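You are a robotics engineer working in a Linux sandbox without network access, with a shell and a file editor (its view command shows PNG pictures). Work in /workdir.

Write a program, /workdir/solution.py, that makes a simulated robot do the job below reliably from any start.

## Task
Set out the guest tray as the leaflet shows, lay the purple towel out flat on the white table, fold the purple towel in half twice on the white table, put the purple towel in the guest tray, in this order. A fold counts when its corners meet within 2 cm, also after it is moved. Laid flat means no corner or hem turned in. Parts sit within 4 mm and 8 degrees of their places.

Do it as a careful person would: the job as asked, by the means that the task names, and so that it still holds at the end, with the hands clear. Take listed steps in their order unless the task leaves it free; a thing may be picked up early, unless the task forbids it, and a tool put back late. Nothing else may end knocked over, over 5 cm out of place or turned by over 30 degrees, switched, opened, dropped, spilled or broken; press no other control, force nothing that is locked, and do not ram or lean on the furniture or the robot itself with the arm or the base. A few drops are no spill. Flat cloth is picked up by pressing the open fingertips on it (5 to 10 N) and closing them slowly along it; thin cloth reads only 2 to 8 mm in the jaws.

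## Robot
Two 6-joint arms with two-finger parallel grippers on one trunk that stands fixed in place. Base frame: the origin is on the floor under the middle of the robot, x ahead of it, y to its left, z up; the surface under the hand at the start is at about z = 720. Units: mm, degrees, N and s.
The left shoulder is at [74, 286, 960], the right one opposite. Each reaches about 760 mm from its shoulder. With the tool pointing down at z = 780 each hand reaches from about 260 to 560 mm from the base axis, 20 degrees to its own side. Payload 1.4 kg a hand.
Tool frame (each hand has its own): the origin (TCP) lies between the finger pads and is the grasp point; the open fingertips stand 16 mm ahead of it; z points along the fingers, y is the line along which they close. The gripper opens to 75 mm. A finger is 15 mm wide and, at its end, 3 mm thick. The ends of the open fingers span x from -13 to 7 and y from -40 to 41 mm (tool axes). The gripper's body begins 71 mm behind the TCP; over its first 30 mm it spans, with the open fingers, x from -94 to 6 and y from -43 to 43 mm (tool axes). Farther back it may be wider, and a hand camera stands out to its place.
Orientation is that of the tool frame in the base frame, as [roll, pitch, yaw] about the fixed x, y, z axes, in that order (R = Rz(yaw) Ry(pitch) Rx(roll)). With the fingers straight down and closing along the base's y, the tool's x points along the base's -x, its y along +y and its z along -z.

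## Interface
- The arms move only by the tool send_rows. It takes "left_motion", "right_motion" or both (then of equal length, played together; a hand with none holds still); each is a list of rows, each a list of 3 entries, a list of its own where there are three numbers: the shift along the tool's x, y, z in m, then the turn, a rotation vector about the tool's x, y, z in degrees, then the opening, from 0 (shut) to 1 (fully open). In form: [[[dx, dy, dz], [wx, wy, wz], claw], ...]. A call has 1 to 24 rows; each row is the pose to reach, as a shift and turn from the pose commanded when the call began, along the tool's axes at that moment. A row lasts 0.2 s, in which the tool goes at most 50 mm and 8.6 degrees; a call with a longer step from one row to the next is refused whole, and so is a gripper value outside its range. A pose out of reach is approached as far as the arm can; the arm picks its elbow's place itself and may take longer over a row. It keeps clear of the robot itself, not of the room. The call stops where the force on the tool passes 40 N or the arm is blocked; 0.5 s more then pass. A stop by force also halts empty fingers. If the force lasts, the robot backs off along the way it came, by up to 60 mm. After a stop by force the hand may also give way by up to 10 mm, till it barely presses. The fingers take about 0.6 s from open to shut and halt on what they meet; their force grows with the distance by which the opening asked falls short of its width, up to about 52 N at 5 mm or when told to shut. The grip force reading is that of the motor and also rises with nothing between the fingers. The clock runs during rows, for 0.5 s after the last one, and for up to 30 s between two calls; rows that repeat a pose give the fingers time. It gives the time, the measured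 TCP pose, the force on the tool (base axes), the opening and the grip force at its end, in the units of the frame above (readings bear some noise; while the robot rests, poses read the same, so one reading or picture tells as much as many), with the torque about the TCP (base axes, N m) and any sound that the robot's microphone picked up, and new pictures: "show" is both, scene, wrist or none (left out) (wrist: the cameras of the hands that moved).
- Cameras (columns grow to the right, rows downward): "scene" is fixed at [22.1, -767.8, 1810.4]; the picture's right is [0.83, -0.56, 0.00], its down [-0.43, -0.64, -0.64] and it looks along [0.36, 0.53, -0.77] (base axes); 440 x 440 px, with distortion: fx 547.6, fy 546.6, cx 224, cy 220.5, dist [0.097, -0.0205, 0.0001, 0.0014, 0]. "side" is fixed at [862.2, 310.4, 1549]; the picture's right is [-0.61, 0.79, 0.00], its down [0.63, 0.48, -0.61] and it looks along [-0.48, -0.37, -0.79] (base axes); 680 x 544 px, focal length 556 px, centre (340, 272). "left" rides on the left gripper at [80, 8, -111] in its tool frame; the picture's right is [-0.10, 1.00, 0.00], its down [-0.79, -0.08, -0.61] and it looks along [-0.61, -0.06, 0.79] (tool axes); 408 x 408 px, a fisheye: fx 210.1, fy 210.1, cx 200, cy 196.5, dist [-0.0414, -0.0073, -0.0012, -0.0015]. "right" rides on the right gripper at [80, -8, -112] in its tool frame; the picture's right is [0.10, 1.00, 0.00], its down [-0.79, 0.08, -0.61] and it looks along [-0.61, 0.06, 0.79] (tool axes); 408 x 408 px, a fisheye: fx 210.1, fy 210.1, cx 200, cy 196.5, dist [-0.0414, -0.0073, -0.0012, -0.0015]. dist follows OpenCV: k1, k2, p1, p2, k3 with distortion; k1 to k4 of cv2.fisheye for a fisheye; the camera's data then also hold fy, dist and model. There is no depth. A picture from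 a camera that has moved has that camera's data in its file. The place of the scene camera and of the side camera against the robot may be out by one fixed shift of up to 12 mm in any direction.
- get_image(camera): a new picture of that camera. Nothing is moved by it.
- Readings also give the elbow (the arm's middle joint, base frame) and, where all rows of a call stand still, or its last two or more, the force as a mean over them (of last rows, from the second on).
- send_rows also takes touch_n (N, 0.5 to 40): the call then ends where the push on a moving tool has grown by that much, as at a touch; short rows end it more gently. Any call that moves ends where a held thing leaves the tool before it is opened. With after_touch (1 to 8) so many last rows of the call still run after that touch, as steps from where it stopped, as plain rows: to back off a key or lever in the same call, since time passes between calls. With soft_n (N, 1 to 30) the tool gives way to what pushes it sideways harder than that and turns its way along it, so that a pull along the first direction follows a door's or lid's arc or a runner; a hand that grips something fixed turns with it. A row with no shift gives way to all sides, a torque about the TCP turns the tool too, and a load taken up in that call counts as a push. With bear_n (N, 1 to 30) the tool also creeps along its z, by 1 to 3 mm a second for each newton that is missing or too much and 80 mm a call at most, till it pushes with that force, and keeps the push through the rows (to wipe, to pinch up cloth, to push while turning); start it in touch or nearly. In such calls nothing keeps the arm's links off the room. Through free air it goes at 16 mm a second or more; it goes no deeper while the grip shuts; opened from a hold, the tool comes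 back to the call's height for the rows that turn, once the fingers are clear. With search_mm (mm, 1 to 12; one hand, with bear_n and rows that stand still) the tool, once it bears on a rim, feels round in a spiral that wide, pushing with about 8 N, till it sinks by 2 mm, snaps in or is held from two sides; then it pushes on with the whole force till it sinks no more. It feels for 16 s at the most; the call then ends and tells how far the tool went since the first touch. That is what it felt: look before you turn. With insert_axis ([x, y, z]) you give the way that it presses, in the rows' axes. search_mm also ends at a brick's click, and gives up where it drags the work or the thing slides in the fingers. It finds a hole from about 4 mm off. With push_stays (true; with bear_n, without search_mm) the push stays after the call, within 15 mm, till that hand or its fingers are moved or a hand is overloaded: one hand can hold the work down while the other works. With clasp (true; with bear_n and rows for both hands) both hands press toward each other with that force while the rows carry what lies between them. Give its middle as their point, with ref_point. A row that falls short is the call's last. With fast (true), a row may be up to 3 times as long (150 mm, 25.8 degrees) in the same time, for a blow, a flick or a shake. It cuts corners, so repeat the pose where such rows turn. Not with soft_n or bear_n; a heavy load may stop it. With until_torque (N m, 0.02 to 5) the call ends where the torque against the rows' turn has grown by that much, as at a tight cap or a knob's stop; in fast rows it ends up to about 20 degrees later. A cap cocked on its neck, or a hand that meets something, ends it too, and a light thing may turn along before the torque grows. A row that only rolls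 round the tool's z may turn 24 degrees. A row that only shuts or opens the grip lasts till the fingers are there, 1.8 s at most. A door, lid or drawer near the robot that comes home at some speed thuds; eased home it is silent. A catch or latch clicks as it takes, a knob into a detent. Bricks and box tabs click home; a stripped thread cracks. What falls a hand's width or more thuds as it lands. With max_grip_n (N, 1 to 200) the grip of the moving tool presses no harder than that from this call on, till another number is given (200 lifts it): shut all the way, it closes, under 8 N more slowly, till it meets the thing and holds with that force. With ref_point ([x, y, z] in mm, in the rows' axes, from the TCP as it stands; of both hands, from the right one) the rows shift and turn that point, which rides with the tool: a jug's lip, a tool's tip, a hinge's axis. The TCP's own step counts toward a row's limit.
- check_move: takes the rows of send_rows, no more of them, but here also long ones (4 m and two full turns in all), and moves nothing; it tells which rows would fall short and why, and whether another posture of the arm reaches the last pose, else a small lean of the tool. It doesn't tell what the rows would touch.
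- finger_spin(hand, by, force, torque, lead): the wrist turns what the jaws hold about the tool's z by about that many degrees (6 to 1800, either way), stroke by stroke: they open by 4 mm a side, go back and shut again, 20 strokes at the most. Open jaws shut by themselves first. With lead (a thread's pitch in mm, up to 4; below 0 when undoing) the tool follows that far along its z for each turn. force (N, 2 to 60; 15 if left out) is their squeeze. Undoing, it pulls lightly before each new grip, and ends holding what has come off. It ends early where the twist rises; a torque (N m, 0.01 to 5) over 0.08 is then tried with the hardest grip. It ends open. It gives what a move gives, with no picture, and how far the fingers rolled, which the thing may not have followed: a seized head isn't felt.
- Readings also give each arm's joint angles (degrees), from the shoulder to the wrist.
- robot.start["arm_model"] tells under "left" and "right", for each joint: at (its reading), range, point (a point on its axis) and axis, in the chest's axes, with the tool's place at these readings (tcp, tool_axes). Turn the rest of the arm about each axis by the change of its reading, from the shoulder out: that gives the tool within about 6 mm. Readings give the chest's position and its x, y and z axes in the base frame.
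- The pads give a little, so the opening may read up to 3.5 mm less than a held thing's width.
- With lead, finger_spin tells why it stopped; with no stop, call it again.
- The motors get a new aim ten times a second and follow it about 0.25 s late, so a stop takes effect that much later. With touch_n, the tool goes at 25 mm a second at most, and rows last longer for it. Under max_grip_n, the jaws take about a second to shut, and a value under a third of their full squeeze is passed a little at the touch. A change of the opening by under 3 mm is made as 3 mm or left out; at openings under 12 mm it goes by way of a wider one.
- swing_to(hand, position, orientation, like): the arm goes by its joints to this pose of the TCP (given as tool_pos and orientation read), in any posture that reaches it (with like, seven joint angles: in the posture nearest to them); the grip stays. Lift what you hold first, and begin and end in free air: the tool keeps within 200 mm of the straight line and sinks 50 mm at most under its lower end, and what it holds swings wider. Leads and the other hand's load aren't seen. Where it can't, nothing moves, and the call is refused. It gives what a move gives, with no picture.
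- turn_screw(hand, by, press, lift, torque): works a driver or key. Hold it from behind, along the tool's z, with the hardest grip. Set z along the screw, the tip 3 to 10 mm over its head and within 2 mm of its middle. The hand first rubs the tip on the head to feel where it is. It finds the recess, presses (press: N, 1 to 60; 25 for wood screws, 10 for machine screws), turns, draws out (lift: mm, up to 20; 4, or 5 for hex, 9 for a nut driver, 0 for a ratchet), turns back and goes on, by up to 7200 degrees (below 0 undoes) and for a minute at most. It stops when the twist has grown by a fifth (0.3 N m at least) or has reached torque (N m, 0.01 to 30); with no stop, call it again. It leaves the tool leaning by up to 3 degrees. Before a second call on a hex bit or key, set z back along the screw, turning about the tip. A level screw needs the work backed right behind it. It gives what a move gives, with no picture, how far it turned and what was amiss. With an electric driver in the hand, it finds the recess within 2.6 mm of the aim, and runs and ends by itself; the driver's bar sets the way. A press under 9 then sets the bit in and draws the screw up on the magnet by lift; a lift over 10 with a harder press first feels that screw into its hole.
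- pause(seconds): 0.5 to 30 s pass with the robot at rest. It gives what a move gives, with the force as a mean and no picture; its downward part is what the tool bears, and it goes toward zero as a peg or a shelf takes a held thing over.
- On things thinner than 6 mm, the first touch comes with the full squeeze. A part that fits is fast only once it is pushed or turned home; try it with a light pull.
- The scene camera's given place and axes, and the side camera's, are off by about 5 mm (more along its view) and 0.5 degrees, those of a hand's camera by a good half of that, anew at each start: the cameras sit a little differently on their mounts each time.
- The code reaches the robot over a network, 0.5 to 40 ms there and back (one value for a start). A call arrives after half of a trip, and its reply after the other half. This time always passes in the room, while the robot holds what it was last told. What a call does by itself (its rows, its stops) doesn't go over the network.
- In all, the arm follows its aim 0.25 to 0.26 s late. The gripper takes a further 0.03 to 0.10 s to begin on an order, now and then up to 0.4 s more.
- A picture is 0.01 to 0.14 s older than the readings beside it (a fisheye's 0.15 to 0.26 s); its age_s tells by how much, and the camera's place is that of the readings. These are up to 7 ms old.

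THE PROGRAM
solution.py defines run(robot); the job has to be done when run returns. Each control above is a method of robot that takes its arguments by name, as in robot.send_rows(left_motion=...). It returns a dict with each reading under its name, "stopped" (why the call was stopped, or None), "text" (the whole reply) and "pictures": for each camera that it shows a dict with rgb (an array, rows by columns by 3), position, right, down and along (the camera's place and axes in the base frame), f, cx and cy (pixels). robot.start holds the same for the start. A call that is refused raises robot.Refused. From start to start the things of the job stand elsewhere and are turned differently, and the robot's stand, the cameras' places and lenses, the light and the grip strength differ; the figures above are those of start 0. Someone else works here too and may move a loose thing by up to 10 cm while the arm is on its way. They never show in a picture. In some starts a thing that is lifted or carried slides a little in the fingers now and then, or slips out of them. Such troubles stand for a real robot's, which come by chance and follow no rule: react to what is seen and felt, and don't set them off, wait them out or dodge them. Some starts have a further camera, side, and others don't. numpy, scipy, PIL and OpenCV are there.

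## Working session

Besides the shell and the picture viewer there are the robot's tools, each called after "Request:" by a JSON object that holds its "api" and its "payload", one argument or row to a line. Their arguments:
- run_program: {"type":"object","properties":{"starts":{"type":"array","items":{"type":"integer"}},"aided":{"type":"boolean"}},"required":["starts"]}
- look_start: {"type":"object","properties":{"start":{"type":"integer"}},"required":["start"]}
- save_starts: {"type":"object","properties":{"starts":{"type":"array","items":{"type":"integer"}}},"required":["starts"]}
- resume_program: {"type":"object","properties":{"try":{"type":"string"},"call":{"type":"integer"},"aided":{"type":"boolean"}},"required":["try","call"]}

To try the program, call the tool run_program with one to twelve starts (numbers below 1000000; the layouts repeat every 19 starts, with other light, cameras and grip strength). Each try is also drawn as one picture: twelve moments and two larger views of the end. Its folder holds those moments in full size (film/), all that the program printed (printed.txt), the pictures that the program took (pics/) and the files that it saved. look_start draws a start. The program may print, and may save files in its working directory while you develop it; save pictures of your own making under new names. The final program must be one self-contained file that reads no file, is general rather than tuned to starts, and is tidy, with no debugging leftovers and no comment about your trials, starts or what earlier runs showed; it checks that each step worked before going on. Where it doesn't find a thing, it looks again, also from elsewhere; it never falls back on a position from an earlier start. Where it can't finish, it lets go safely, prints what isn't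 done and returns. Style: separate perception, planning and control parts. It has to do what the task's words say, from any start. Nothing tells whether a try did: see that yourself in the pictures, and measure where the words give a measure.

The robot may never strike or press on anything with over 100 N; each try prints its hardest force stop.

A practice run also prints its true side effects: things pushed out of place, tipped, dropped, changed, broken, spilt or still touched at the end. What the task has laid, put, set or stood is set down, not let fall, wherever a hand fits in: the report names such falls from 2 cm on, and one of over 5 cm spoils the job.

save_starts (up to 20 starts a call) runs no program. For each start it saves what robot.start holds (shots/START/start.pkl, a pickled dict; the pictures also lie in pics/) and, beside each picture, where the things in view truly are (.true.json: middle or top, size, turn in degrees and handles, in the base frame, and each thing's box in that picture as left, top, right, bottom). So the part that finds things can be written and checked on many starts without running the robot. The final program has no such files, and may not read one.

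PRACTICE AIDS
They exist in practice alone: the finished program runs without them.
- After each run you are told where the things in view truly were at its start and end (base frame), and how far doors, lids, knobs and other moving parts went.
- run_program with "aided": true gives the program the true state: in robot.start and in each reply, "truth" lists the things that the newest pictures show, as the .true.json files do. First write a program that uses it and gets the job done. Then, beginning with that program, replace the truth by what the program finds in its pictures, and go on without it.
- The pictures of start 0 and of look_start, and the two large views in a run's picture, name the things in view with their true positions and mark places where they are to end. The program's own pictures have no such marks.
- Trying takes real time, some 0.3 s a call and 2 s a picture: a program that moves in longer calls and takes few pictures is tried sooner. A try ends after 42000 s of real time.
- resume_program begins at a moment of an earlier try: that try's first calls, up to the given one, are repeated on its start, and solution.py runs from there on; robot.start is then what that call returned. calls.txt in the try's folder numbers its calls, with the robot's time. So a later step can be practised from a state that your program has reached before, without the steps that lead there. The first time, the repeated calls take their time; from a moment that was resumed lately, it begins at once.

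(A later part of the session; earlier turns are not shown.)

Request:
{"api": "run_program", "payload": {
  "starts": [57,59,60,61,62,63,64,65,66,67,70,73],
  "aided": true
}}

```text
start 57: the program ran to its end; ended at 199 s after 137 calls; force stops 1, the hardest at 40 N; side effects: none; picture: runs/034_start57/film.png
truly, at the start (base frame, mm): small shampoo bottle middle [465.0, -385.0, 770.0], turned -83.0 degrees; small conditioner bottle middle [530.0, -315.0, 770.0], turned -84.0 degrees; small body wash bottle middle [530.0, -385.0, 770.0], turned -97.0 degrees; small lotion bottle middle [465.0, -315.0, 770.0], turned -97.0 degrees; china soap dish middle [375.0, -323.0, 736.0], turned -88.0 degrees; guest soap middle [290.0, -395.0, 739.0], turned -92.0 degrees; cotton pad jar middle [387.0, -403.0, 756.0], turned -90.0 degrees; wooden jar lid middle [278.0, -320.0, 737.0], turned -88.0 degrees; purple towel middle [584.0, 277.0, 733.0], its own corners [[713.0, 147.0, 727.0], [669.0, 414.0, 723.0], [427.0, 391.0, 725.0], [495.0, 143.0, 723.0]], 53% lying open; white table top [615.0, -260.0, 720.0], turned -90.0 degrees; guest tray top [405.0, -55.0, 734.0], turned -90.0 degrees; bamboo guest tray middle [405.0, -112.0, 741.0], turned -90.0 degrees; green work board middle [395.0, -190.0, 724.0], turned -90.0 degrees
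truly, at the end (base frame, mm): small shampoo bottle middle [465.0, -385.0, 770.0], turned -83.0 degrees; small conditioner bottle middle [530.0, -315.0, 770.0], turned -84.0 degrees; small body wash bottle middle [530.0, -385.0, 770.0], turned -97.0 degrees; small lotion bottle middle [465.0, -315.0, 770.0], turned -97.0 degrees; china soap dish middle [375.0, -323.0, 736.0], turned -88.0 degrees; guest soap middle [290.0, -395.0, 739.0], turned -92.0 degrees; cotton pad jar middle [387.0, -403.0, 756.0], turned -90.0 degrees; wooden jar lid middle [278.0, -320.0, 737.0], turned -88.0 degrees; purple towel middle [405.0, -49.0, 759.0], its own corners [[327.0, -90.0, 737.0], [362.0, -46.0, 736.0], [348.0, -78.0, 737.0], [334.0, -101.0, 737.0]], 20% lying open; white table top [615.0, -260.0, 720.0], turned -90.0 degrees; bamboo guest tray middle [405.0, -111.0, 741.0], turned -90.0 degrees; green work board middle [395.0, -190.0, 724.0], turned -90.0 degrees; guest tray leaflet middle [755.0, -262.0, 853.0], turned -97.0 degrees

start 59: the program ran to its end; ended at 230 s after 160 calls; force stops 1, the hardest at 44 N; side effects: none; picture: runs/034_start59/film.png
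truly, at the start (base frame, mm): small shampoo bottle middle [415.0, -435.0, 770.0], turned -83.0 degrees; small conditioner bottle middle [488.0, -356.0, 770.0], turned -94.0 degrees; small body wash bottle middle [480.0, -435.0, 770.0], turned -97.0 degrees; small lotion bottle middle [415.0, -365.0, 770.0], turned -97.0 degrees; china soap dish middle [325.0, -373.0, 736.0], turned -88.0 degrees; guest soap middle [240.0, -445.0, 739.0], turned -92.0 degrees; cotton pad jar middle [354.0, -460.0, 756.0], turned -68.0 degrees; wooden jar lid middle [228.0, -370.0, 737.0], turned -88.0 degrees; purple towel middle [569.0, 234.0, 733.0], its own corners [[618.0, 57.0, 727.0], [711.0, 312.0, 723.0], [489.0, 411.0, 725.0], [426.0, 160.0, 723.0]], 54% lying open; white table top [565.0, -310.0, 720.0], turned -90.0 degrees; guest tray top [355.0, -105.0, 734.0], turned -90.0 degrees; bamboo guest tray middle [355.0, -162.0, 741.0], turned -90.0 degrees; green work board middle [345.0, -240.0, 724.0], turned -90.0 degrees
truly, at the end (base frame, mm): small shampoo bottle middle [415.0, -435.0, 770.0], turned -83.0 degrees; small conditioner bottle middle [488.0, -356.0, 770.0], turned -94.0 degrees; small body wash bottle middle [480.0, -435.0, 770.0], turned -97.0 degrees; small lotion bottle middle [415.0, -365.0, 770.0], turned -97.0 degrees; china soap dish middle [325.0, -373.0, 736.0], turned -88.0 degrees; guest soap middle [240.0, -445.0, 739.0], turned -92.0 degrees; cotton pad jar middle [354.0, -460.0, 756.0], turned -68.0 degrees; wooden jar lid middle [228.0, -370.0, 737.0], turned -88.0 degrees; purple towel middle [353.0, -116.0, 758.0], its own corners [[297.0, -157.0, 739.0], [330.0, -87.0, 737.0], [307.0, -124.0, 737.0], [294.0, -137.0, 737.0]],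 21% lying open; white table top [565.0, -310.0, 720.0], turned -90.0 degrees; guest tray top [355.0, -103.0, 734.0], turned -90.0 degrees; bamboo guest tray middle [355.0, -160.0, 741.0], turned -90.0 degrees; green work board middle [345.0, -240.0, 724.0], turned -90.0 degrees; guest tray leaflet middle [666.0, -341.0, 853.0], turned -91.0 degrees

start 60: the program ran to its end; ended at 223 s after 155 calls; force stops 1, the hardest at 44 N; side effects: none; picture: runs/034_start60/film.png
truly, at the start (base frame, mm): small shampoo bottle middle [415.0, -535.0, 770.0], turned -83.0 degrees; small conditioner bottle middle [472.0, -473.0, 770.0], turned -117.0 degrees; small body wash bottle middle [494.0, -548.0, 770.0], turned 58.0 degrees; small lotion bottle middle [415.0, -465.0, 770.0], turned -97.0 degrees; china soap dish middle [325.0, -473.0, 736.0], turned -88.0 degrees; guest soap middle [240.0, -545.0, 739.0], turned -92.0 degrees; cotton pad jar middle [308.0, -548.0, 756.0], turned 90.0 degrees; wooden jar lid middle [228.0, -470.0, 737.0], turned -88.0 degrees; purple towel middle [564.0, 101.0, 733.0], its own corners [[630.0, -70.0, 727.0], [698.0, 193.0, 723.0], [467.0, 269.0, 725.0], [429.0, 14.0, 723.0]], 54% lying open; white table top [565.0, -410.0, 720.0], turned -90.0 degrees; guest tray top [355.0, -205.0, 734.0], turned -90.0 degrees; bamboo guest tray middle [355.0, -262.0, 741.0], turned -90.0 degrees; green work board middle [345.0, -340.0, 724.0], turned -90.0 degrees
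truly, at the end (base frame, mm): small shampoo bottle middle [415.0, -535.0, 770.0], turned -83.0 degrees; small conditioner bottle middle [472.0, -473.0, 770.0], turned -117.0 degrees; small body wash bottle middle [494.0, -548.0, 770.0], turned 57.0 degrees; small lotion bottle middle [415.0, -465.0, 770.0], turned -97.0 degrees; china soap dish middle [325.0, -473.0, 736.0], turned -88.0 degrees; guest soap middle [240.0, -545.0, 739.0], turned -92.0 degrees; cotton pad jar middle [308.0, -548.0, 756.0], turned 90.0 degrees; wooden jar lid middle [228.0, -470.0, 737.0], turned -88.0 degrees; purple towel middle [354.0, -216.0, 760.0], its own corners [[285.0, -270.0, 738.0], [313.0, -202.0, 736.0], [296.0, -233.0, 737.0], [291.0, -252.0, 737.0]], 20% lying open; white table top [565.0, -410.0, 720.0], turned -90.0 degrees; guest tray top [355.0, -203.0, 734.0], turned -90.0 degrees; bamboo guest tray middle [355.0, -260.0, 741.0], turned -90.0 degrees; green work board middle [345.0, -340.0, 724.0], turned -90.0 degrees; guest tray leaflet middle [680.0, -424.0, 853.0], turned -94.0 degrees

start 61: the program ran to its end; ended at 209 s after 149 calls; force stops 1, the hardest at 40 N; side effects: none; picture: runs/034_start61/film.png
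truly, at the start (base frame, mm): small shampoo bottle middle [416.0, -413.0, 770.0], turned -79.0 degrees; small conditioner bottle middle [493.0, -369.0, 770.0], turned -118.0 degrees; small body wash bottle middle [480.0, -435.0, 770.0], turned -97.0 degrees; small lotion bottle middle [415.0, -365.0, 770.0], turned -97.0 degrees; china soap dish middle [325.0, -373.0, 736.0], turned -88.0 degrees; guest soap middle [240.0, -445.0, 739.0], turned -92.0 degrees; cotton pad jar middle [337.0, -453.0, 756.0], turned -90.0 degrees; wooden jar lid middle [228.0, -370.0, 737.0], turned -88.0 degrees; purple towel middle [539.0, 226.0, 733.0], its own corners [[567.0, 45.0, 727.0], [689.0, 288.0, 723.0], [479.0, 411.0, 725.0], [389.0, 170.0, 723.0]], 54% lying open; white table top [565.0, -310.0, 720.0], turned -90.0 degrees; guest tray top [355.0, -105.0, 734.0], turned -90.0 degrees; green work board middle [345.0, -240.0, 724.0], turned -90.0 degrees; bamboo guest tray middle [355.0, -162.0, 741.0], turned -90.0 degrees; guest tray leaflet middle [692.0, -210.0, 853.0], turned -85.0 degrees
truly, at the end (base frame, mm): small shampoo bottle middle [416.0, -413.0, 770.0], turned -79.0 degrees; small conditioner bottle middle [493.0, -369.0, 770.0], turned -118.0 degrees; small body wash bottle middle [480.0, -435.0, 770.0], turned -97.0 degrees; small lotion bottle middle [415.0, -365.0, 770.0], turned -97.0 degrees; china soap dish middle [325.0, -373.0, 736.0], turned -88.0 degrees; guest soap middle [240.0, -445.0, 739.0], turned -92.0 degrees; cotton pad jar middle [337.0, -453.0, 756.0], turned -90.0 degrees; wooden jar lid middle [228.0, -370.0, 737.0], turned -88.0 degrees; purple towel middle [489.0, 153.0, 733.0], its own corners [[550.0, 52.0, 746.0],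 [547.0, 53.0, 723.0], [552.0, 53.0, 729.0], [547.0, 54.0, 734.0]], 26% lying open; white table top [565.0, -310.0, 720.0], turned -90.0 degrees; guest tray top [355.0, -104.0, 734.0], turned -90.0 degrees; bamboo guest tray middle [355.0, -161.0, 741.0], turned -90.0 degrees; green work board middle [345.0, -240.0, 724.0], turned -90.0 degrees; guest tray leaflet middle [692.0, -210.0, 853.0], turned -85.0 degrees

start 62: the program ran to its end; ended at 215 s after 148 calls; force stops 1, the hardest at 40 N; side effects: none; picture: runs/034_start62/film.png
truly, at the start (base frame, mm): small shampoo bottle middle [412.0, -472.0, 770.0], turned -106.0 degrees; small conditioner bottle middle [480.0, -415.0, 770.0], turned -84.0 degrees; small body wash bottle middle [480.0, -485.0, 770.0], turned -97.0 degrees; small lotion bottle middle [415.0, -415.0, 770.0], turned -97.0 degrees; china soap dish middle [325.0, -423.0, 736.0], turned -88.0 degrees; guest soap middle [240.0, -495.0, 739.0], turned -92.0 degrees; cotton pad jar middle [337.0, -503.0, 756.0], turned -90.0 degrees; wooden jar lid middle [228.0, -420.0, 737.0], turned -88.0 degrees; purple towel middle [529.0, 171.0, 733.0], its own corners [[549.0, -11.0, 727.0], [681.0, 226.0, 723.0], [477.0, 358.0, 725.0], [376.0, 121.0, 723.0]], 54% lying open; white table top [565.0, -360.0, 720.0], turned -90.0 degrees; guest tray top [355.0, -155.0, 734.0], turned -90.0 degrees; bamboo guest tray middle [355.0, -212.0, 741.0], turned -90.0 degrees; green work board middle [345.0, -290.0, 724.0], turned -90.0 degrees
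truly, at the end (base frame, mm): small shampoo bottle middle [412.0, -472.0, 770.0], turned -106.0 degrees; small conditioner bottle middle [480.0, -415.0, 770.0], turned -84.0 degrees; small body wash bottle middle [480.0, -485.0, 770.0], turned -97.0 degrees; small lotion bottle middle [415.0, -415.0, 770.0], turned -97.0 degrees; china soap dish middle [325.0, -423.0, 736.0], turned -88.0 degrees; guest soap middle [240.0, -495.0, 739.0], turned -92.0 degrees; cotton pad jar middle [337.0, -503.0, 756.0], turned -90.0 degrees; wooden jar lid middle [228.0, -420.0, 737.0], turned -88.0 degrees; purple towel middle [360.0, -151.0, 759.0], its own corners [[287.0, -190.0, 737.0], [295.0, -145.0, 737.0], [307.0, -176.0, 738.0], [305.0, -187.0, 741.0]], 21% lying open; white table top [565.0, -360.0, 720.0], turned -90.0 degrees; guest tray top [355.0, -152.0, 734.0], turned -90.0 degrees; bamboo guest tray middle [355.0, -209.0, 741.0], turned -90.0 degrees; green work board middle [345.0, -290.0, 724.0], turned -90.0 degrees; guest tray leaflet middle [673.0, -268.0, 853.0], turned -99.0 degrees

start 63: the program ran to its end; ended at 219 s after 153 calls; force stops 1, the hardest at 40 N; side effects: none; picture: runs/034_start63/film.png
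truly, at the start (base frame, mm): small shampoo bottle middle [419.0, -410.0, 770.0], turned 89.0 degrees; small conditioner bottle middle [480.0, -365.0, 770.0], turned -84.0 degrees; small body wash bottle middle [480.0, -435.0, 770.0], turned -97.0 degrees; small lotion bottle middle [415.0, -365.0, 770.0], turned -97.0 degrees; china soap dish middle [325.0, -373.0, 736.0], turned -88.0 degrees; guest soap middle [240.0, -445.0, 739.0], turned -92.0 degrees; cotton pad jar middle [352.0, -469.0, 756.0], turned -22.0 degrees; wooden jar lid middle [228.0, -370.0, 737.0], turned -88.0 degrees; purple towel middle [524.0, 222.0, 733.0], its own corners [[579.0, 47.0, 727.0], [663.0, 305.0, 723.0], [438.0, 396.0, 725.0], [384.0, 144.0, 723.0]], 54% lying open; white table top [565.0, -310.0, 720.0], turned -90.0 degrees; guest tray top [355.0, -105.0, 734.0], turned -90.0 degrees; bamboo guest tray middle [355.0, -162.0, 741.0], turned -90.0 degrees; green work board middle [345.0, -240.0, 724.0], turned -90.0 degrees
truly, at the end (base frame, mm): small shampoo bottle middle [419.0, -410.0, 770.0], turned 89.0 degrees; small conditioner bottle middle [480.0, -365.0, 770.0], turned -84.0 degrees; small body wash bottle middle [480.0, -435.0, 770.0], turned -97.0 degrees; small lotion bottle middle [415.0, -365.0, 770.0], turned -97.0 degrees; china soap dish middle [325.0, -373.0, 736.0], turned -88.0 degrees; guest soap middle [240.0, -445.0, 739.0], turned -92.0 degrees; cotton pad jar middle [352.0, -469.0, 756.0], turned -22.0 degrees; wooden jar lid middle [228.0, -370.0, 737.0], turned -88.0 degrees; purple towel middle [356.0, -92.0, 753.0], its own corners [[251.0, -153.0, 741.0], [294.0, -105.0, 737.0], [298.0, -159.0, 737.0], [257.0, -151.0, 737.0]], 24%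 lying open; white table top [565.0, -310.0, 720.0], turned -90.0 degrees; guest tray top [355.0, -102.0, 734.0], turned -90.0 degrees; bamboo guest tray middle [355.0, -159.0, 741.0], turned -90.0 degrees; green work board middle [345.0, -240.0, 724.0], turned -90.0 degrees; guest tray leaflet middle [678.0, -303.0, 853.0], turned -97.0 degrees

start 64: the program ran to its end; ended at 214 s after 150 calls; force stops 1, the hardest at 45 N; side effects: none; picture: runs/034_start64/film.png
truly, at the start (base frame, mm): small shampoo bottle middle [402.0, -365.0, 770.0], turned -173.0 degrees; small conditioner bottle middle [480.0, -265.0, 770.0], turned -84.0 degrees; small body wash bottle middle [480.0, -335.0, 770.0], turned -97.0 degrees; small lotion bottle middle [415.0, -265.0, 770.0], turned -97.0 degrees; china soap dish middle [325.0, -273.0, 736.0], turned -88.0 degrees; guest soap middle [240.0, -345.0, 739.0], turned -92.0 degrees; cotton pad jar middle [337.0, -353.0, 756.0], turned -90.0 degrees; wooden jar lid middle [228.0, -270.0, 737.0], turned -88.0 degrees; purple towel middle [464.0, 329.0, 733.0], its own corners [[498.0, 149.0, 727.0], [612.0, 396.0, 723.0], [398.0, 512.0, 725.0], [316.0, 268.0, 723.0]], 54% lying open; white table top [565.0, -210.0, 720.0], turned -90.0 degrees; guest tray top [355.0, -5.0, 734.0], turned -90.0 degrees; bamboo guest tray middle [355.0, -62.0, 741.0], turned -90.0 degrees; green work board middle [345.0, -140.0, 724.0], turned -90.0 degrees; guest tray leaflet middle [671.0, -221.0, 853.0], turned -104.0 degrees
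truly, at the end (base frame, mm): small shampoo bottle middle [402.0, -365.0, 770.0], turned -173.0 degrees; small conditioner bottle middle [480.0, -265.0, 770.0], turned -84.0 degrees; small body wash bottle middle [480.0, -335.0, 770.0], turned -97.0 degrees; small lotion bottle middle [415.0, -265.0, 770.0], turned -97.0 degrees; china soap dish middle [325.0, -273.0, 736.0], turned -88.0 degrees; guest soap middle [240.0, -345.0, 739.0], turned -92.0 degrees; cotton pad jar middle [337.0, -353.0, 756.0], turned -90.0 degrees; wooden jar lid middle [228.0, -270.0, 737.0], turned -88.0 degrees; purple towel middle [355.0, -3.0, 757.0], its own corners [[280.0, -43.0, 737.0], [340.0, 20.0, 738.0], [309.0, -24.0, 737.0], [298.0, -40.0, 739.0]], 22% lying open; white table top [565.0, -210.0, 720.0], turned -90.0 degrees; guest tray top [355.0, -4.0, 734.0], turned -90.0 degrees; bamboo guest tray middle [355.0, -61.0, 741.0], turned -90.0 degrees; green work board middle [345.0, -140.0, 724.0], turned -90.0 degrees; guest tray leaflet middle [671.0, -221.0, 853.0], turned -104.0 degrees

start 65: the program ran to its end; ended at 216 s after 149 calls; force stops 1, the hardest at 40 N; side effects: none; picture: runs/034_start65/film.png
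truly, at the start (base frame, mm): small shampoo bottle middle [415.0, -435.0, 770.0], turned -83.0 degrees; small conditioner bottle middle [480.0, -365.0, 770.0], turned -84.0 degrees; small body wash bottle middle [480.0, -435.0, 770.0], turned -97.0 degrees; small lotion bottle middle [415.0, -365.0, 770.0], turned -97.0 degrees; china soap dish middle [325.0, -373.0, 736.0], turned -88.0 degrees; guest soap middle [266.0, -464.0, 739.0], turned 86.0 degrees; cotton pad jar middle [337.0, -453.0, 756.0], turned -90.0 degrees; wooden jar lid middle [228.0, -370.0, 737.0], turned -88.0 degrees; purple towel middle [510.0, 218.0, 733.0], its own corners [[566.0, 43.0, 727.0], [649.0, 301.0, 723.0], [423.0, 392.0, 725.0], [370.0, 139.0, 723.0]], 54% lying open; white table top [565.0, -310.0, 720.0], turned -90.0 degrees; guest tray top [355.0, -105.0, 734.0], turned -90.0 degrees; bamboo guest tray middle [355.0, -162.0, 741.0], turned -90.0 degrees; green work board middle [345.0, -240.0, 724.0], turned -90.0 degrees
truly, at the end (base frame, mm): small shampoo bottle middle [415.0, -435.0, 770.0], turned -83.0 degrees; small conditioner bottle middle [480.0, -365.0, 770.0], turned -84.0 degrees; small body wash bottle middle [480.0, -435.0, 770.0], turned -97.0 degrees; small lotion bottle middle [415.0, -365.0, 770.0], turned -97.0 degrees; china soap dish middle [325.0, -373.0, 736.0], turned -88.0 degrees; guest soap middle [266.0, -464.0, 739.0], turned 86.0 degrees; cotton pad jar middle [337.0, -453.0, 756.0], turned -90.0 degrees; wooden jar lid middle [228.0, -370.0, 737.0], turned -88.0 degrees; purple towel middle [359.0, -105.0, 757.0], its own corners [[282.0, -152.0, 737.0], [293.0, -102.0, 737.0], [299.0, -130.0, 740.0], [288.0, -149.0, 738.0]],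 21% lying open; white table top [565.0, -310.0, 720.0], turned -90.0 degrees; guest tray top [354.0, -103.0, 734.0], turned -90.0 degrees; bamboo guest tray middle [355.0, -160.0, 741.0], turned -90.0 degrees; green work board middle [345.0, -240.0, 724.0], turned -90.0 degrees; guest tray leaflet middle [675.0, -307.0, 853.0], turned -103.0 degrees

start 66: the program ran to its end; ended at 216 s after 144 calls; force stops 1, the hardest at 45 N; side effects: none; picture: runs/034_start66/film.png
truly, at the start (base frame, mm): small shampoo bottle middle [515.0, -335.0, 770.0], turned -83.0 degrees; small conditioner bottle middle [580.0, -265.0, 770.0], turned -84.0 degrees; small body wash bottle middle [580.0, -335.0, 770.0], turned -97.0 degrees; small lotion bottle middle [515.0, -265.0, 770.0], turned -97.0 degrees; china soap dish middle [425.0, -273.0, 736.0], turned -88.0 degrees; guest soap middle [367.0, -366.0, 739.0], turned 102.0 degrees; cotton pad jar middle [437.0, -353.0, 756.0], turned -90.0 degrees; wooden jar lid middle [328.0, -270.0, 737.0], turned -88.0 degrees; purple towel middle [586.0, 359.0, 733.0], its own corners [[662.0, 192.0, 727.0], [714.0, 458.0, 723.0], [479.0, 522.0, 725.0], [456.0, 265.0, 723.0]], 54% lying open; guest tray top [455.0, -5.0, 734.0], turned -90.0 degrees; bamboo guest tray middle [455.0, -62.0, 741.0], turned -90.0 degrees; green work board middle [445.0, -140.0, 724.0], turned -90.0 degrees
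truly, at the end (base frame, mm): small shampoo bottle middle [515.0, -335.0, 770.0], turned -83.0 degrees; small conditioner bottle middle [580.0, -265.0, 770.0], turned -84.0 degrees; small body wash bottle middle [580.0, -335.0, 770.0], turned -97.0 degrees; small lotion bottle middle [515.0, -265.0, 770.0], turned -97.0 degrees; china soap dish middle [425.0, -273.0, 736.0], turned -88.0 degrees; guest soap middle [367.0, -366.0, 739.0], turned 102.0 degrees; cotton pad jar middle [437.0, -353.0, 756.0], turned -90.0 degrees; wooden jar lid middle [328.0, -270.0, 737.0], turned -88.0 degrees; purple towel middle [461.0, -8.0, 759.0], its own corners [[395.0, -67.0, 743.0], [425.0, -6.0, 737.0], [435.0, -29.0, 737.0], [396.0, -45.0, 737.0]], 20% lying open; white table top [665.0, -210.0, 720.0], turned -90.0 degrees; bamboo guest tray middle [454.0, -54.0, 741.0], turned -90.0 degrees; green work board middle [445.0, -140.0, 724.0], turned -90.0 degrees; guest tray leaflet middle [742.0, -105.0, 853.0], turned -89.0 degrees

start 67: the program ran to its end; ended at 208 s after 143 calls; force stops 1, the hardest at 43 N; side effects: none; picture: runs/034_start67/film.png
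truly, at the start (base frame, mm): small shampoo bottle middle [421.0, -505.0, 770.0], turned -33.0 degrees; small conditioner bottle middle [480.0, -415.0, 770.0], turned -84.0 degrees; small body wash bottle middle [480.0, -485.0, 770.0], turned -97.0 degrees; small lotion bottle middle [415.0, -415.0, 770.0], turned -97.0 degrees; china soap dish middle [325.0, -423.0, 736.0], turned -88.0 degrees; guest soap middle [240.0, -495.0, 739.0], turned -92.0 degrees; cotton pad jar middle [337.0, -503.0, 756.0], turned -90.0 degrees; wooden jar lid middle [228.0, -420.0, 737.0], turned -88.0 degrees; purple towel middle [490.0, 188.0, 733.0], its own corners [[517.0, 7.0, 727.0], [640.0, 249.0, 723.0], [431.0, 374.0, 725.0], [340.0, 132.0, 723.0]], 54% lying open; white table top [565.0, -360.0, 720.0], turned -90.0 degrees; guest tray top [355.0, -155.0, 734.0], turned -90.0 degrees; bamboo guest tray middle [355.0, -212.0, 741.0], turned -90.0 degrees; green work board middle [345.0, -290.0, 724.0], turned -90.0 degrees
truly, at the end (base frame, mm): small shampoo bottle middle [421.0, -505.0, 770.0], turned -33.0 degrees; small conditioner bottle middle [480.0, -415.0, 770.0], turned -84.0 degrees; small body wash bottle middle [480.0, -485.0, 770.0], turned -97.0 degrees; small lotion bottle middle [415.0, -415.0, 770.0], turned -97.0 degrees; china soap dish middle [325.0, -423.0, 736.0], turned -88.0 degrees; guest soap middle [240.0, -495.0, 739.0], turned -92.0 degrees; cotton pad jar middle [337.0, -503.0, 756.0], turned -90.0 degrees; wooden jar lid middle [228.0, -420.0, 737.0], turned -88.0 degrees; purple towel middle [371.0, -172.0, 759.0], its own corners [[285.0, -225.0, 748.0], [305.0, -174.0, 737.0], [319.0, -208.0, 736.0], [287.0, -215.0, 745.0]],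 20% lying open; white table top [565.0, -360.0, 720.0], turned -90.0 degrees; guest tray top [355.0, -154.0, 734.0], turned -90.0 degrees; bamboo guest tray middle [355.0, -211.0, 741.0], turned -90.0 degrees; green work board middle [345.0, -290.0, 724.0], turned -90.0 degrees; guest tray leaflet middle [639.0, -300.0, 853.0], turned -88.0 degrees

start 70: the program ran to its end; ended at 213 s after 149 calls; force stops 1, the hardest at 48 N; side effects: none; picture: runs/034_start70/film.png
truly, at the start (base frame, mm): small shampoo bottle middle [415.0, -435.0, 770.0], turned -83.0 degrees; small conditioner bottle middle [480.0, -365.0, 770.0], turned -84.0 degrees; small body wash bottle middle [486.0, -448.0, 770.0], turned 113.0 degrees; small lotion bottle middle [415.0, -365.0, 770.0], turned -97.0 degrees; china soap dish middle [325.0, -373.0, 736.0], turned -88.0 degrees; guest soap middle [240.0, -445.0, 739.0], turned -92.0 degrees; cotton pad jar middle [337.0, -453.0, 756.0], turned -90.0 degrees; wooden jar lid middle [228.0, -370.0, 737.0], turned -88.0 degrees; purple towel middle [470.0, 229.0, 733.0], its own corners [[501.0, 48.0, 727.0], [619.0, 293.0, 723.0], [407.0, 413.0, 725.0], [321.0, 170.0, 723.0]], 54% lying open; white table top [565.0, -310.0, 720.0], turned -90.0 degrees; guest tray top [355.0, -105.0, 734.0], turned -90.0 degrees; bamboo guest tray middle [355.0, -162.0, 741.0], turned -90.0 degrees; green work board middle [345.0, -240.0, 724.0], turned -90.0 degrees
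truly, at the end (base frame, mm): small shampoo bottle middle [415.0, -435.0, 770.0], turned -83.0 degrees; small conditioner bottle middle [480.0, -365.0, 770.0], turned -84.0 degrees; small body wash bottle middle [486.0, -448.0, 770.0], turned 113.0 degrees; small lotion bottle middle [415.0, -365.0, 770.0], turned -97.0 degrees; china soap dish middle [325.0, -373.0, 736.0], turned -88.0 degrees; guest soap middle [240.0, -445.0, 739.0], turned -92.0 degrees; cotton pad jar middle [337.0, -453.0, 756.0], turned -90.0 degrees; wooden jar lid middle [228.0, -370.0, 737.0], turned -88.0 degrees; purple towel middle [358.0, -121.0, 758.0], its own corners [[289.0, -164.0, 744.0], [309.0, -117.0, 737.0], [294.0, -145.0, 737.0], [284.0, -161.0, 737.0]], 22% lying open; white table top [565.0, -310.0, 720.0], turned -90.0 degrees; guest tray top [355.0, -104.0, 734.0], turned -90.0 degrees; bamboo guest tray middle [355.0, -161.0, 741.0], turned -90.0 degrees; green work board middle [345.0, -240.0, 724.0], turned -90.0 degrees; guest tray leaflet middle [685.0, -329.0, 853.0], turned -79.0 degrees

start 73: the program ran to its end; ended at 213 s after 147 calls; force stops 1, the hardest at 40 N; side effects: none; picture: runs/034_start73/film.png
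truly, at the start (base frame, mm): small shampoo bottle middle [415.0, -335.0, 770.0], turned -83.0 degrees; small conditioner bottle middle [494.0, -282.0, 770.0], turned -4.0 degrees; small body wash bottle middle [480.0, -335.0, 770.0], turned -97.0 degrees; small lotion bottle middle [415.0, -265.0, 770.0], turned -97.0 degrees; china soap dish middle [325.0, -273.0, 736.0], turned -88.0 degrees; guest soap middle [240.0, -345.0, 739.0], turned -92.0 degrees; cotton pad jar middle [337.0, -353.0, 756.0], turned -90.0 degrees; wooden jar lid middle [228.0, -270.0, 737.0], turned -88.0 degrees; purple towel middle [537.0, 313.0, 733.0], its own corners [[638.0, 160.0, 727.0], [647.0, 431.0, 723.0], [405.0, 456.0, 725.0], [424.0, 199.0, 723.0]], 55% lying open; white table top [565.0, -210.0, 720.0], turned -90.0 degrees; guest tray top [355.0, -5.0, 734.0], turned -90.0 degrees; green work board middle [345.0, -140.0, 724.0], turned -90.0 degrees; bamboo guest tray middle [355.0, -62.0, 741.0], turned -90.0 degrees; guest tray leaflet middle [700.0, -156.0, 853.0], turned -93.0 degrees
truly, at the end (base frame, mm): small shampoo bottle middle [415.0, -335.0, 770.0], turned -83.0 degrees; small conditioner bottle middle [494.0, -282.0, 770.0], turned -4.0 degrees; small body wash bottle middle [480.0, -335.0, 770.0], turned -97.0 degrees; small lotion bottle middle [415.0, -265.0, 770.0], turned -97.0 degrees; china soap dish middle [325.0, -273.0, 736.0], turned -88.0 degrees; guest soap middle [240.0, -345.0, 739.0], turned -92.0 degrees; cotton pad jar middle [337.0, -353.0, 756.0], turned -90.0 degrees; wooden jar lid middle [228.0, -270.0, 737.0], turned -88.0 degrees; purple towel middle [361.0, 2.0, 755.0], its own corners [[265.0, -45.0, 737.0], [306.0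, -8.0, 736.0], [274.0, -46.0, 737.0], [281.0, -61.0, 746.0]], 23% lying open; white table top [565.0, -210.0, 720.0], turned -90.0 degrees; guest tray top [355.0, -4.0, 734.0], turned -90.0 degrees; bamboo guest tray middle [355.0, -61.0, 741.0], turned -90.0 degrees; green work board middle [345.0, -140.0, 724.0], turned -90.0 degrees; guest tray leaflet middle [700.0, -156.0, 853.0], turned -93.0 degrees
```

```bash
cd /workdir; python t45.py 034 FOLD2,END; grep -hE "variant|under|held|up |over|down|#.*force" runs/034_start57/out.txt runs/034_start62/out.txt runs/034_start65/out.txt | cut -c1-200; cat t90.py
```

```text
(u hemward, v outward, z) bottom to top
(-1,33,10,60,95,45) 61 w7.8/2.9 1:[1,2,6|-1,25,12] w6.8/7.0 F[-1,5,6|-2,0,11|0,4,24]=5 E[-5,0,6|0,-1,11|-3,1,23]=5
(-1,33,10,60,95,45) 65 w4.1/6.5 1:[2,-5,5|-2,22,12] w6.2/6.8 F[0,2,5|-3,-1,11|-3,1,25]=4 E[-6,28,3|5,47,1|11,50,0]=51
(-1,33,10,60,95,45) 73 w3.9/3.1 1:[-5,2,7|-4,19,9] w8.1/7.3 F[-5,3,6|-5,3,16|5,3,19]=10 E[32,38,1|25,53,10|41,37,1]=59
(-1,45,20,52,95,20) 60 w6.1/7.5 1:[1,-3,10|-1,28,13] w7.0/8.4 F[-1,0,6|-1,-10,12|0,-1,26]=10 E[17,31,1|22,50,1|28,68,2]=74
(-1,45,20,52,95,20) 64 w7.6/3.0 1:[-2,4,5|-1,20,11] w7.9/6.3 F[-2,6,5|-8,7,13|-7,6,25]=11 E[31,44,-1|42,60,1|60,63,-1]=87
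(-1,45,20,52,95,20) 67 w3.9/7.0 1:[0,1,6|1,29,13] w5.9/8.6 F[-1,4,5|0,1,12|6,-9,15]=15 E[-14,34,-1|18,41,8|20,51,11]=55
(-1,52,14,48,95,35) 59 w4.1/2.9 1:[1,0,6|2,31,12] w7.8/7.2 F[0,1,6|0,-9,12|-6,-2,26]=10 E[23,37,0|36,50,0|33,70,2]=77
(-1,52,14,48,95,35) 63 w6.7/3.0 1:[-4,1,6|-3,27,11] w7.8/10.4 F[-4,3,5|-8,-3,12|-7,-1,26]=9 E[-4,54,0|37,46,0|43,48,4]=64
(-1,52,14,48,95,35) 66 w3.9/6.6 1:[2,-9,5|3,26,9] w7.0/10.8 F[4,-5,5|-4,-3,13|-14,5,25]=21 E[-10,23,0|29,39,0|30,61,6]=68
(-1,52,24,48,95,35) 57 w4.3/3.6 1:[1,0,6|1,19,14] w6.0/5.3 F[1,3,6|6,9,11|3,6,23]=11 E[14,32,1|28,55,1|35,44,1]=62
(-1,52,24,48,95,35) 62 w6.0/3.0 1:[0,-4,6|1,28,12] w5.1/7.4 F[-2,4,5|-4,7,14|-6,2,20]=8 E[-12,31,1|-10,42,4|8,45,0]=46
(-1,52,24,48,95,35) 70 w6.6/2.6 1:[-1,1,6|0,24,11] w8.2/8.9 F[-2,5,5|-1,6,12|0,6,23]=6 E[15,28,0|25,44,0|20,47,7]=51
variant (-1, 52, 24, 48, 95, 35) yb 50.69999999999999
   #121 t=174.8 stopped in row 7 (left hand): the force on the tool passed its limit at 40 N (the readings 
#122 t=175 w=890 under [428,182,735] 49.0 [0,1,0] -6.5 TRUE [[550,84,744],[544,85,723],[547,85,728],[553,80,734]] 0.28
#125 t=178 w=922 held [460,178,723] 8.6 TRUE [[566,79,744],[559,81,723],[562,80,728],[568,75,734]] 0.25
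#128 t=183 w=969 up [529,170,912] 7.9 TRUE [[527,102,796],[482,131,779],[497,132,776],[512,108,780]] 0.13
#130 t=187 w=1016 over [400,-116,935] 7.7 TRUE [[343,-124,812],[376,-63,803],[376,-93,793],[344,-110,797]] 0.14
#132 t=192 w=1074 down [401,-12,764] 7.7 [-1,-2,3] TRUE [[328,-116,743],[365,-53,737],[348,-84,737],[329,-106,737]] 0.19
variant (-1, 52, 24, 48, 95, 35) yb -49.30000000000001
   #132 t=190.3 stopped in row 6 (left hand): the force on the tool passed its limit at 40 N (the readings 
#133 t=190 w=1004 under [416,125,738] 48.0 [1,0,0] -5.9 TRUE [[547,32,742],[544,27,723],[548,30,728],[552,31,736]] 0.27
#136 t=194 w=1041 held [454,123,727] 8.5 TRUE [[567,31,740],[565,28,723],[569,30,728],[572,32,735]] 0.24
#139 t=198 w=1101 up [522,126,904] 8.4 TRUE [[559,59,794],[503,49,775],[504,70,769],[523,63,774]] 0.13
#141 t=203 w=1148 over [348,-219,939] 7.0 TRUE [[297,-220,815],[292,-179,803],[311,-202,794],[304,-218,798]] 0.13
#143 t=208 w=1203 down [352,-116,762] 6.9 [0,0,2] TRUE [[298,-220,739],[301,-162,737],[309,-192,737],[306,-203,737]] 0.18
variant (-1, 33, 10, 60, 95, 45) yb 0.6999999999999886
#134 t=189 w=1031 under [428,158,728] 60.2 [-16,7,29] -5.5 TRUE [[551,53,746],[548,50,723],[551,49,728],[548,53,734]] 0.26
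   #135 t=189.6 stopped in row 2 (left hand): the force on the tool passed its limit at 40 N (the readings 
#137 t=195 w=1105 held [434,153,732] 6.8 TRUE [[550,54,746],[549,49,723],[551,49,728],[549,52,735]] 0.25
#140 t=199 w=1143 up [530,155,903] 6.2 TRUE [[529,83,782],[470,126,749],[503,136,751],[520,98,759]] 0.14
#142 t=204 w=1188 over [349,-155,936] 5.1 TRUE [[286,-173,808],[311,-117,775],[320,-145,778],[293,-169,785]] 0.14
#144 t=208 w=1238 down [355,-47,755] 4.9 [0,-1,3] TRUE [[283,-155,737],[295,-99,737],[303,-126,740],[294,-145,740]] 0.19
import sys,glob,cv2,numpy as np
run=sys.argv[1];rows=[]
for s in sys.argv[2].split(','):
    f=sorted(glob.glob(f'runs/{run}_start{s}/pics/*_left.png'))[-int(sys.argv[3]) if len(sys.argv)>3 else -5:]
    rows.append(np.hstack([cv2.resize(cv2.imread(x),(340,340),interpolation=cv2.INTER_AREA) for x in f]))
cv2.imwrite('tmp/m.png',np.vstack(rows))
```

```bash
cd /workdir && python t90.py 034 57,62,65,60 7; grep -hE "under|held|^#.* up |over|down|#.*force|touched|pressed" runs/034_start60/out.txt | tail -12| cut -c1-200
```

```text
#106 t=152 w=747 touched [327,58,725] [-1,-2,7] | [308,220,724] [0,0,3] |
#107 t=153 w=759 pressed [327,57,724] [-2,-2,12] | [307,220,723] [-1,2,10] |
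#127 t=182 w=940 touched [435,156,731] [-2,1,5] |
#128 t=183 w=949 pressed [435,156,731] [0,0,5] |
#136 t=196 w=1011 touched [420,156,737] [-6,2,10] |
#137 t=197 w=1015 pressed [420,156,737] [-11,6,17] |
   #139 t=198.7 stopped in row 5 (left hand): the force on the tool passed its limit at 44 N (the readings 
#140 t=199 w=1020 under [425,155,741] 51.9 [0,0,2] -2.7 TRUE [[550,50,747],[550,50,723],[550,51,729],[540,52,735]] 0.25
#143 t=202 w=1055 held [463,150,729] 6.7 TRUE [[568,47,747],[566,47,723],[567,48,729],[558,48,735]] 0.24
#146 t=206 w=1109 up [529,150,902] 6.4 TRUE [[520,85,772],[467,118,770],[496,109,761],[510,95,764]] 0.13
#148 t=211 w=1158 over [351,-263,935] 6.1 TRUE [[294,-278,806],[332,-215,796],[319,-246,792],[301,-266,797]] 0.14
#150 t=216 w=1211 down [350,-157,759] 6.1 [0,-1,2] TRUE [[283,-267,743],[313,-200,737],[298,-233,737],[294,-252,737]] 0.18
```

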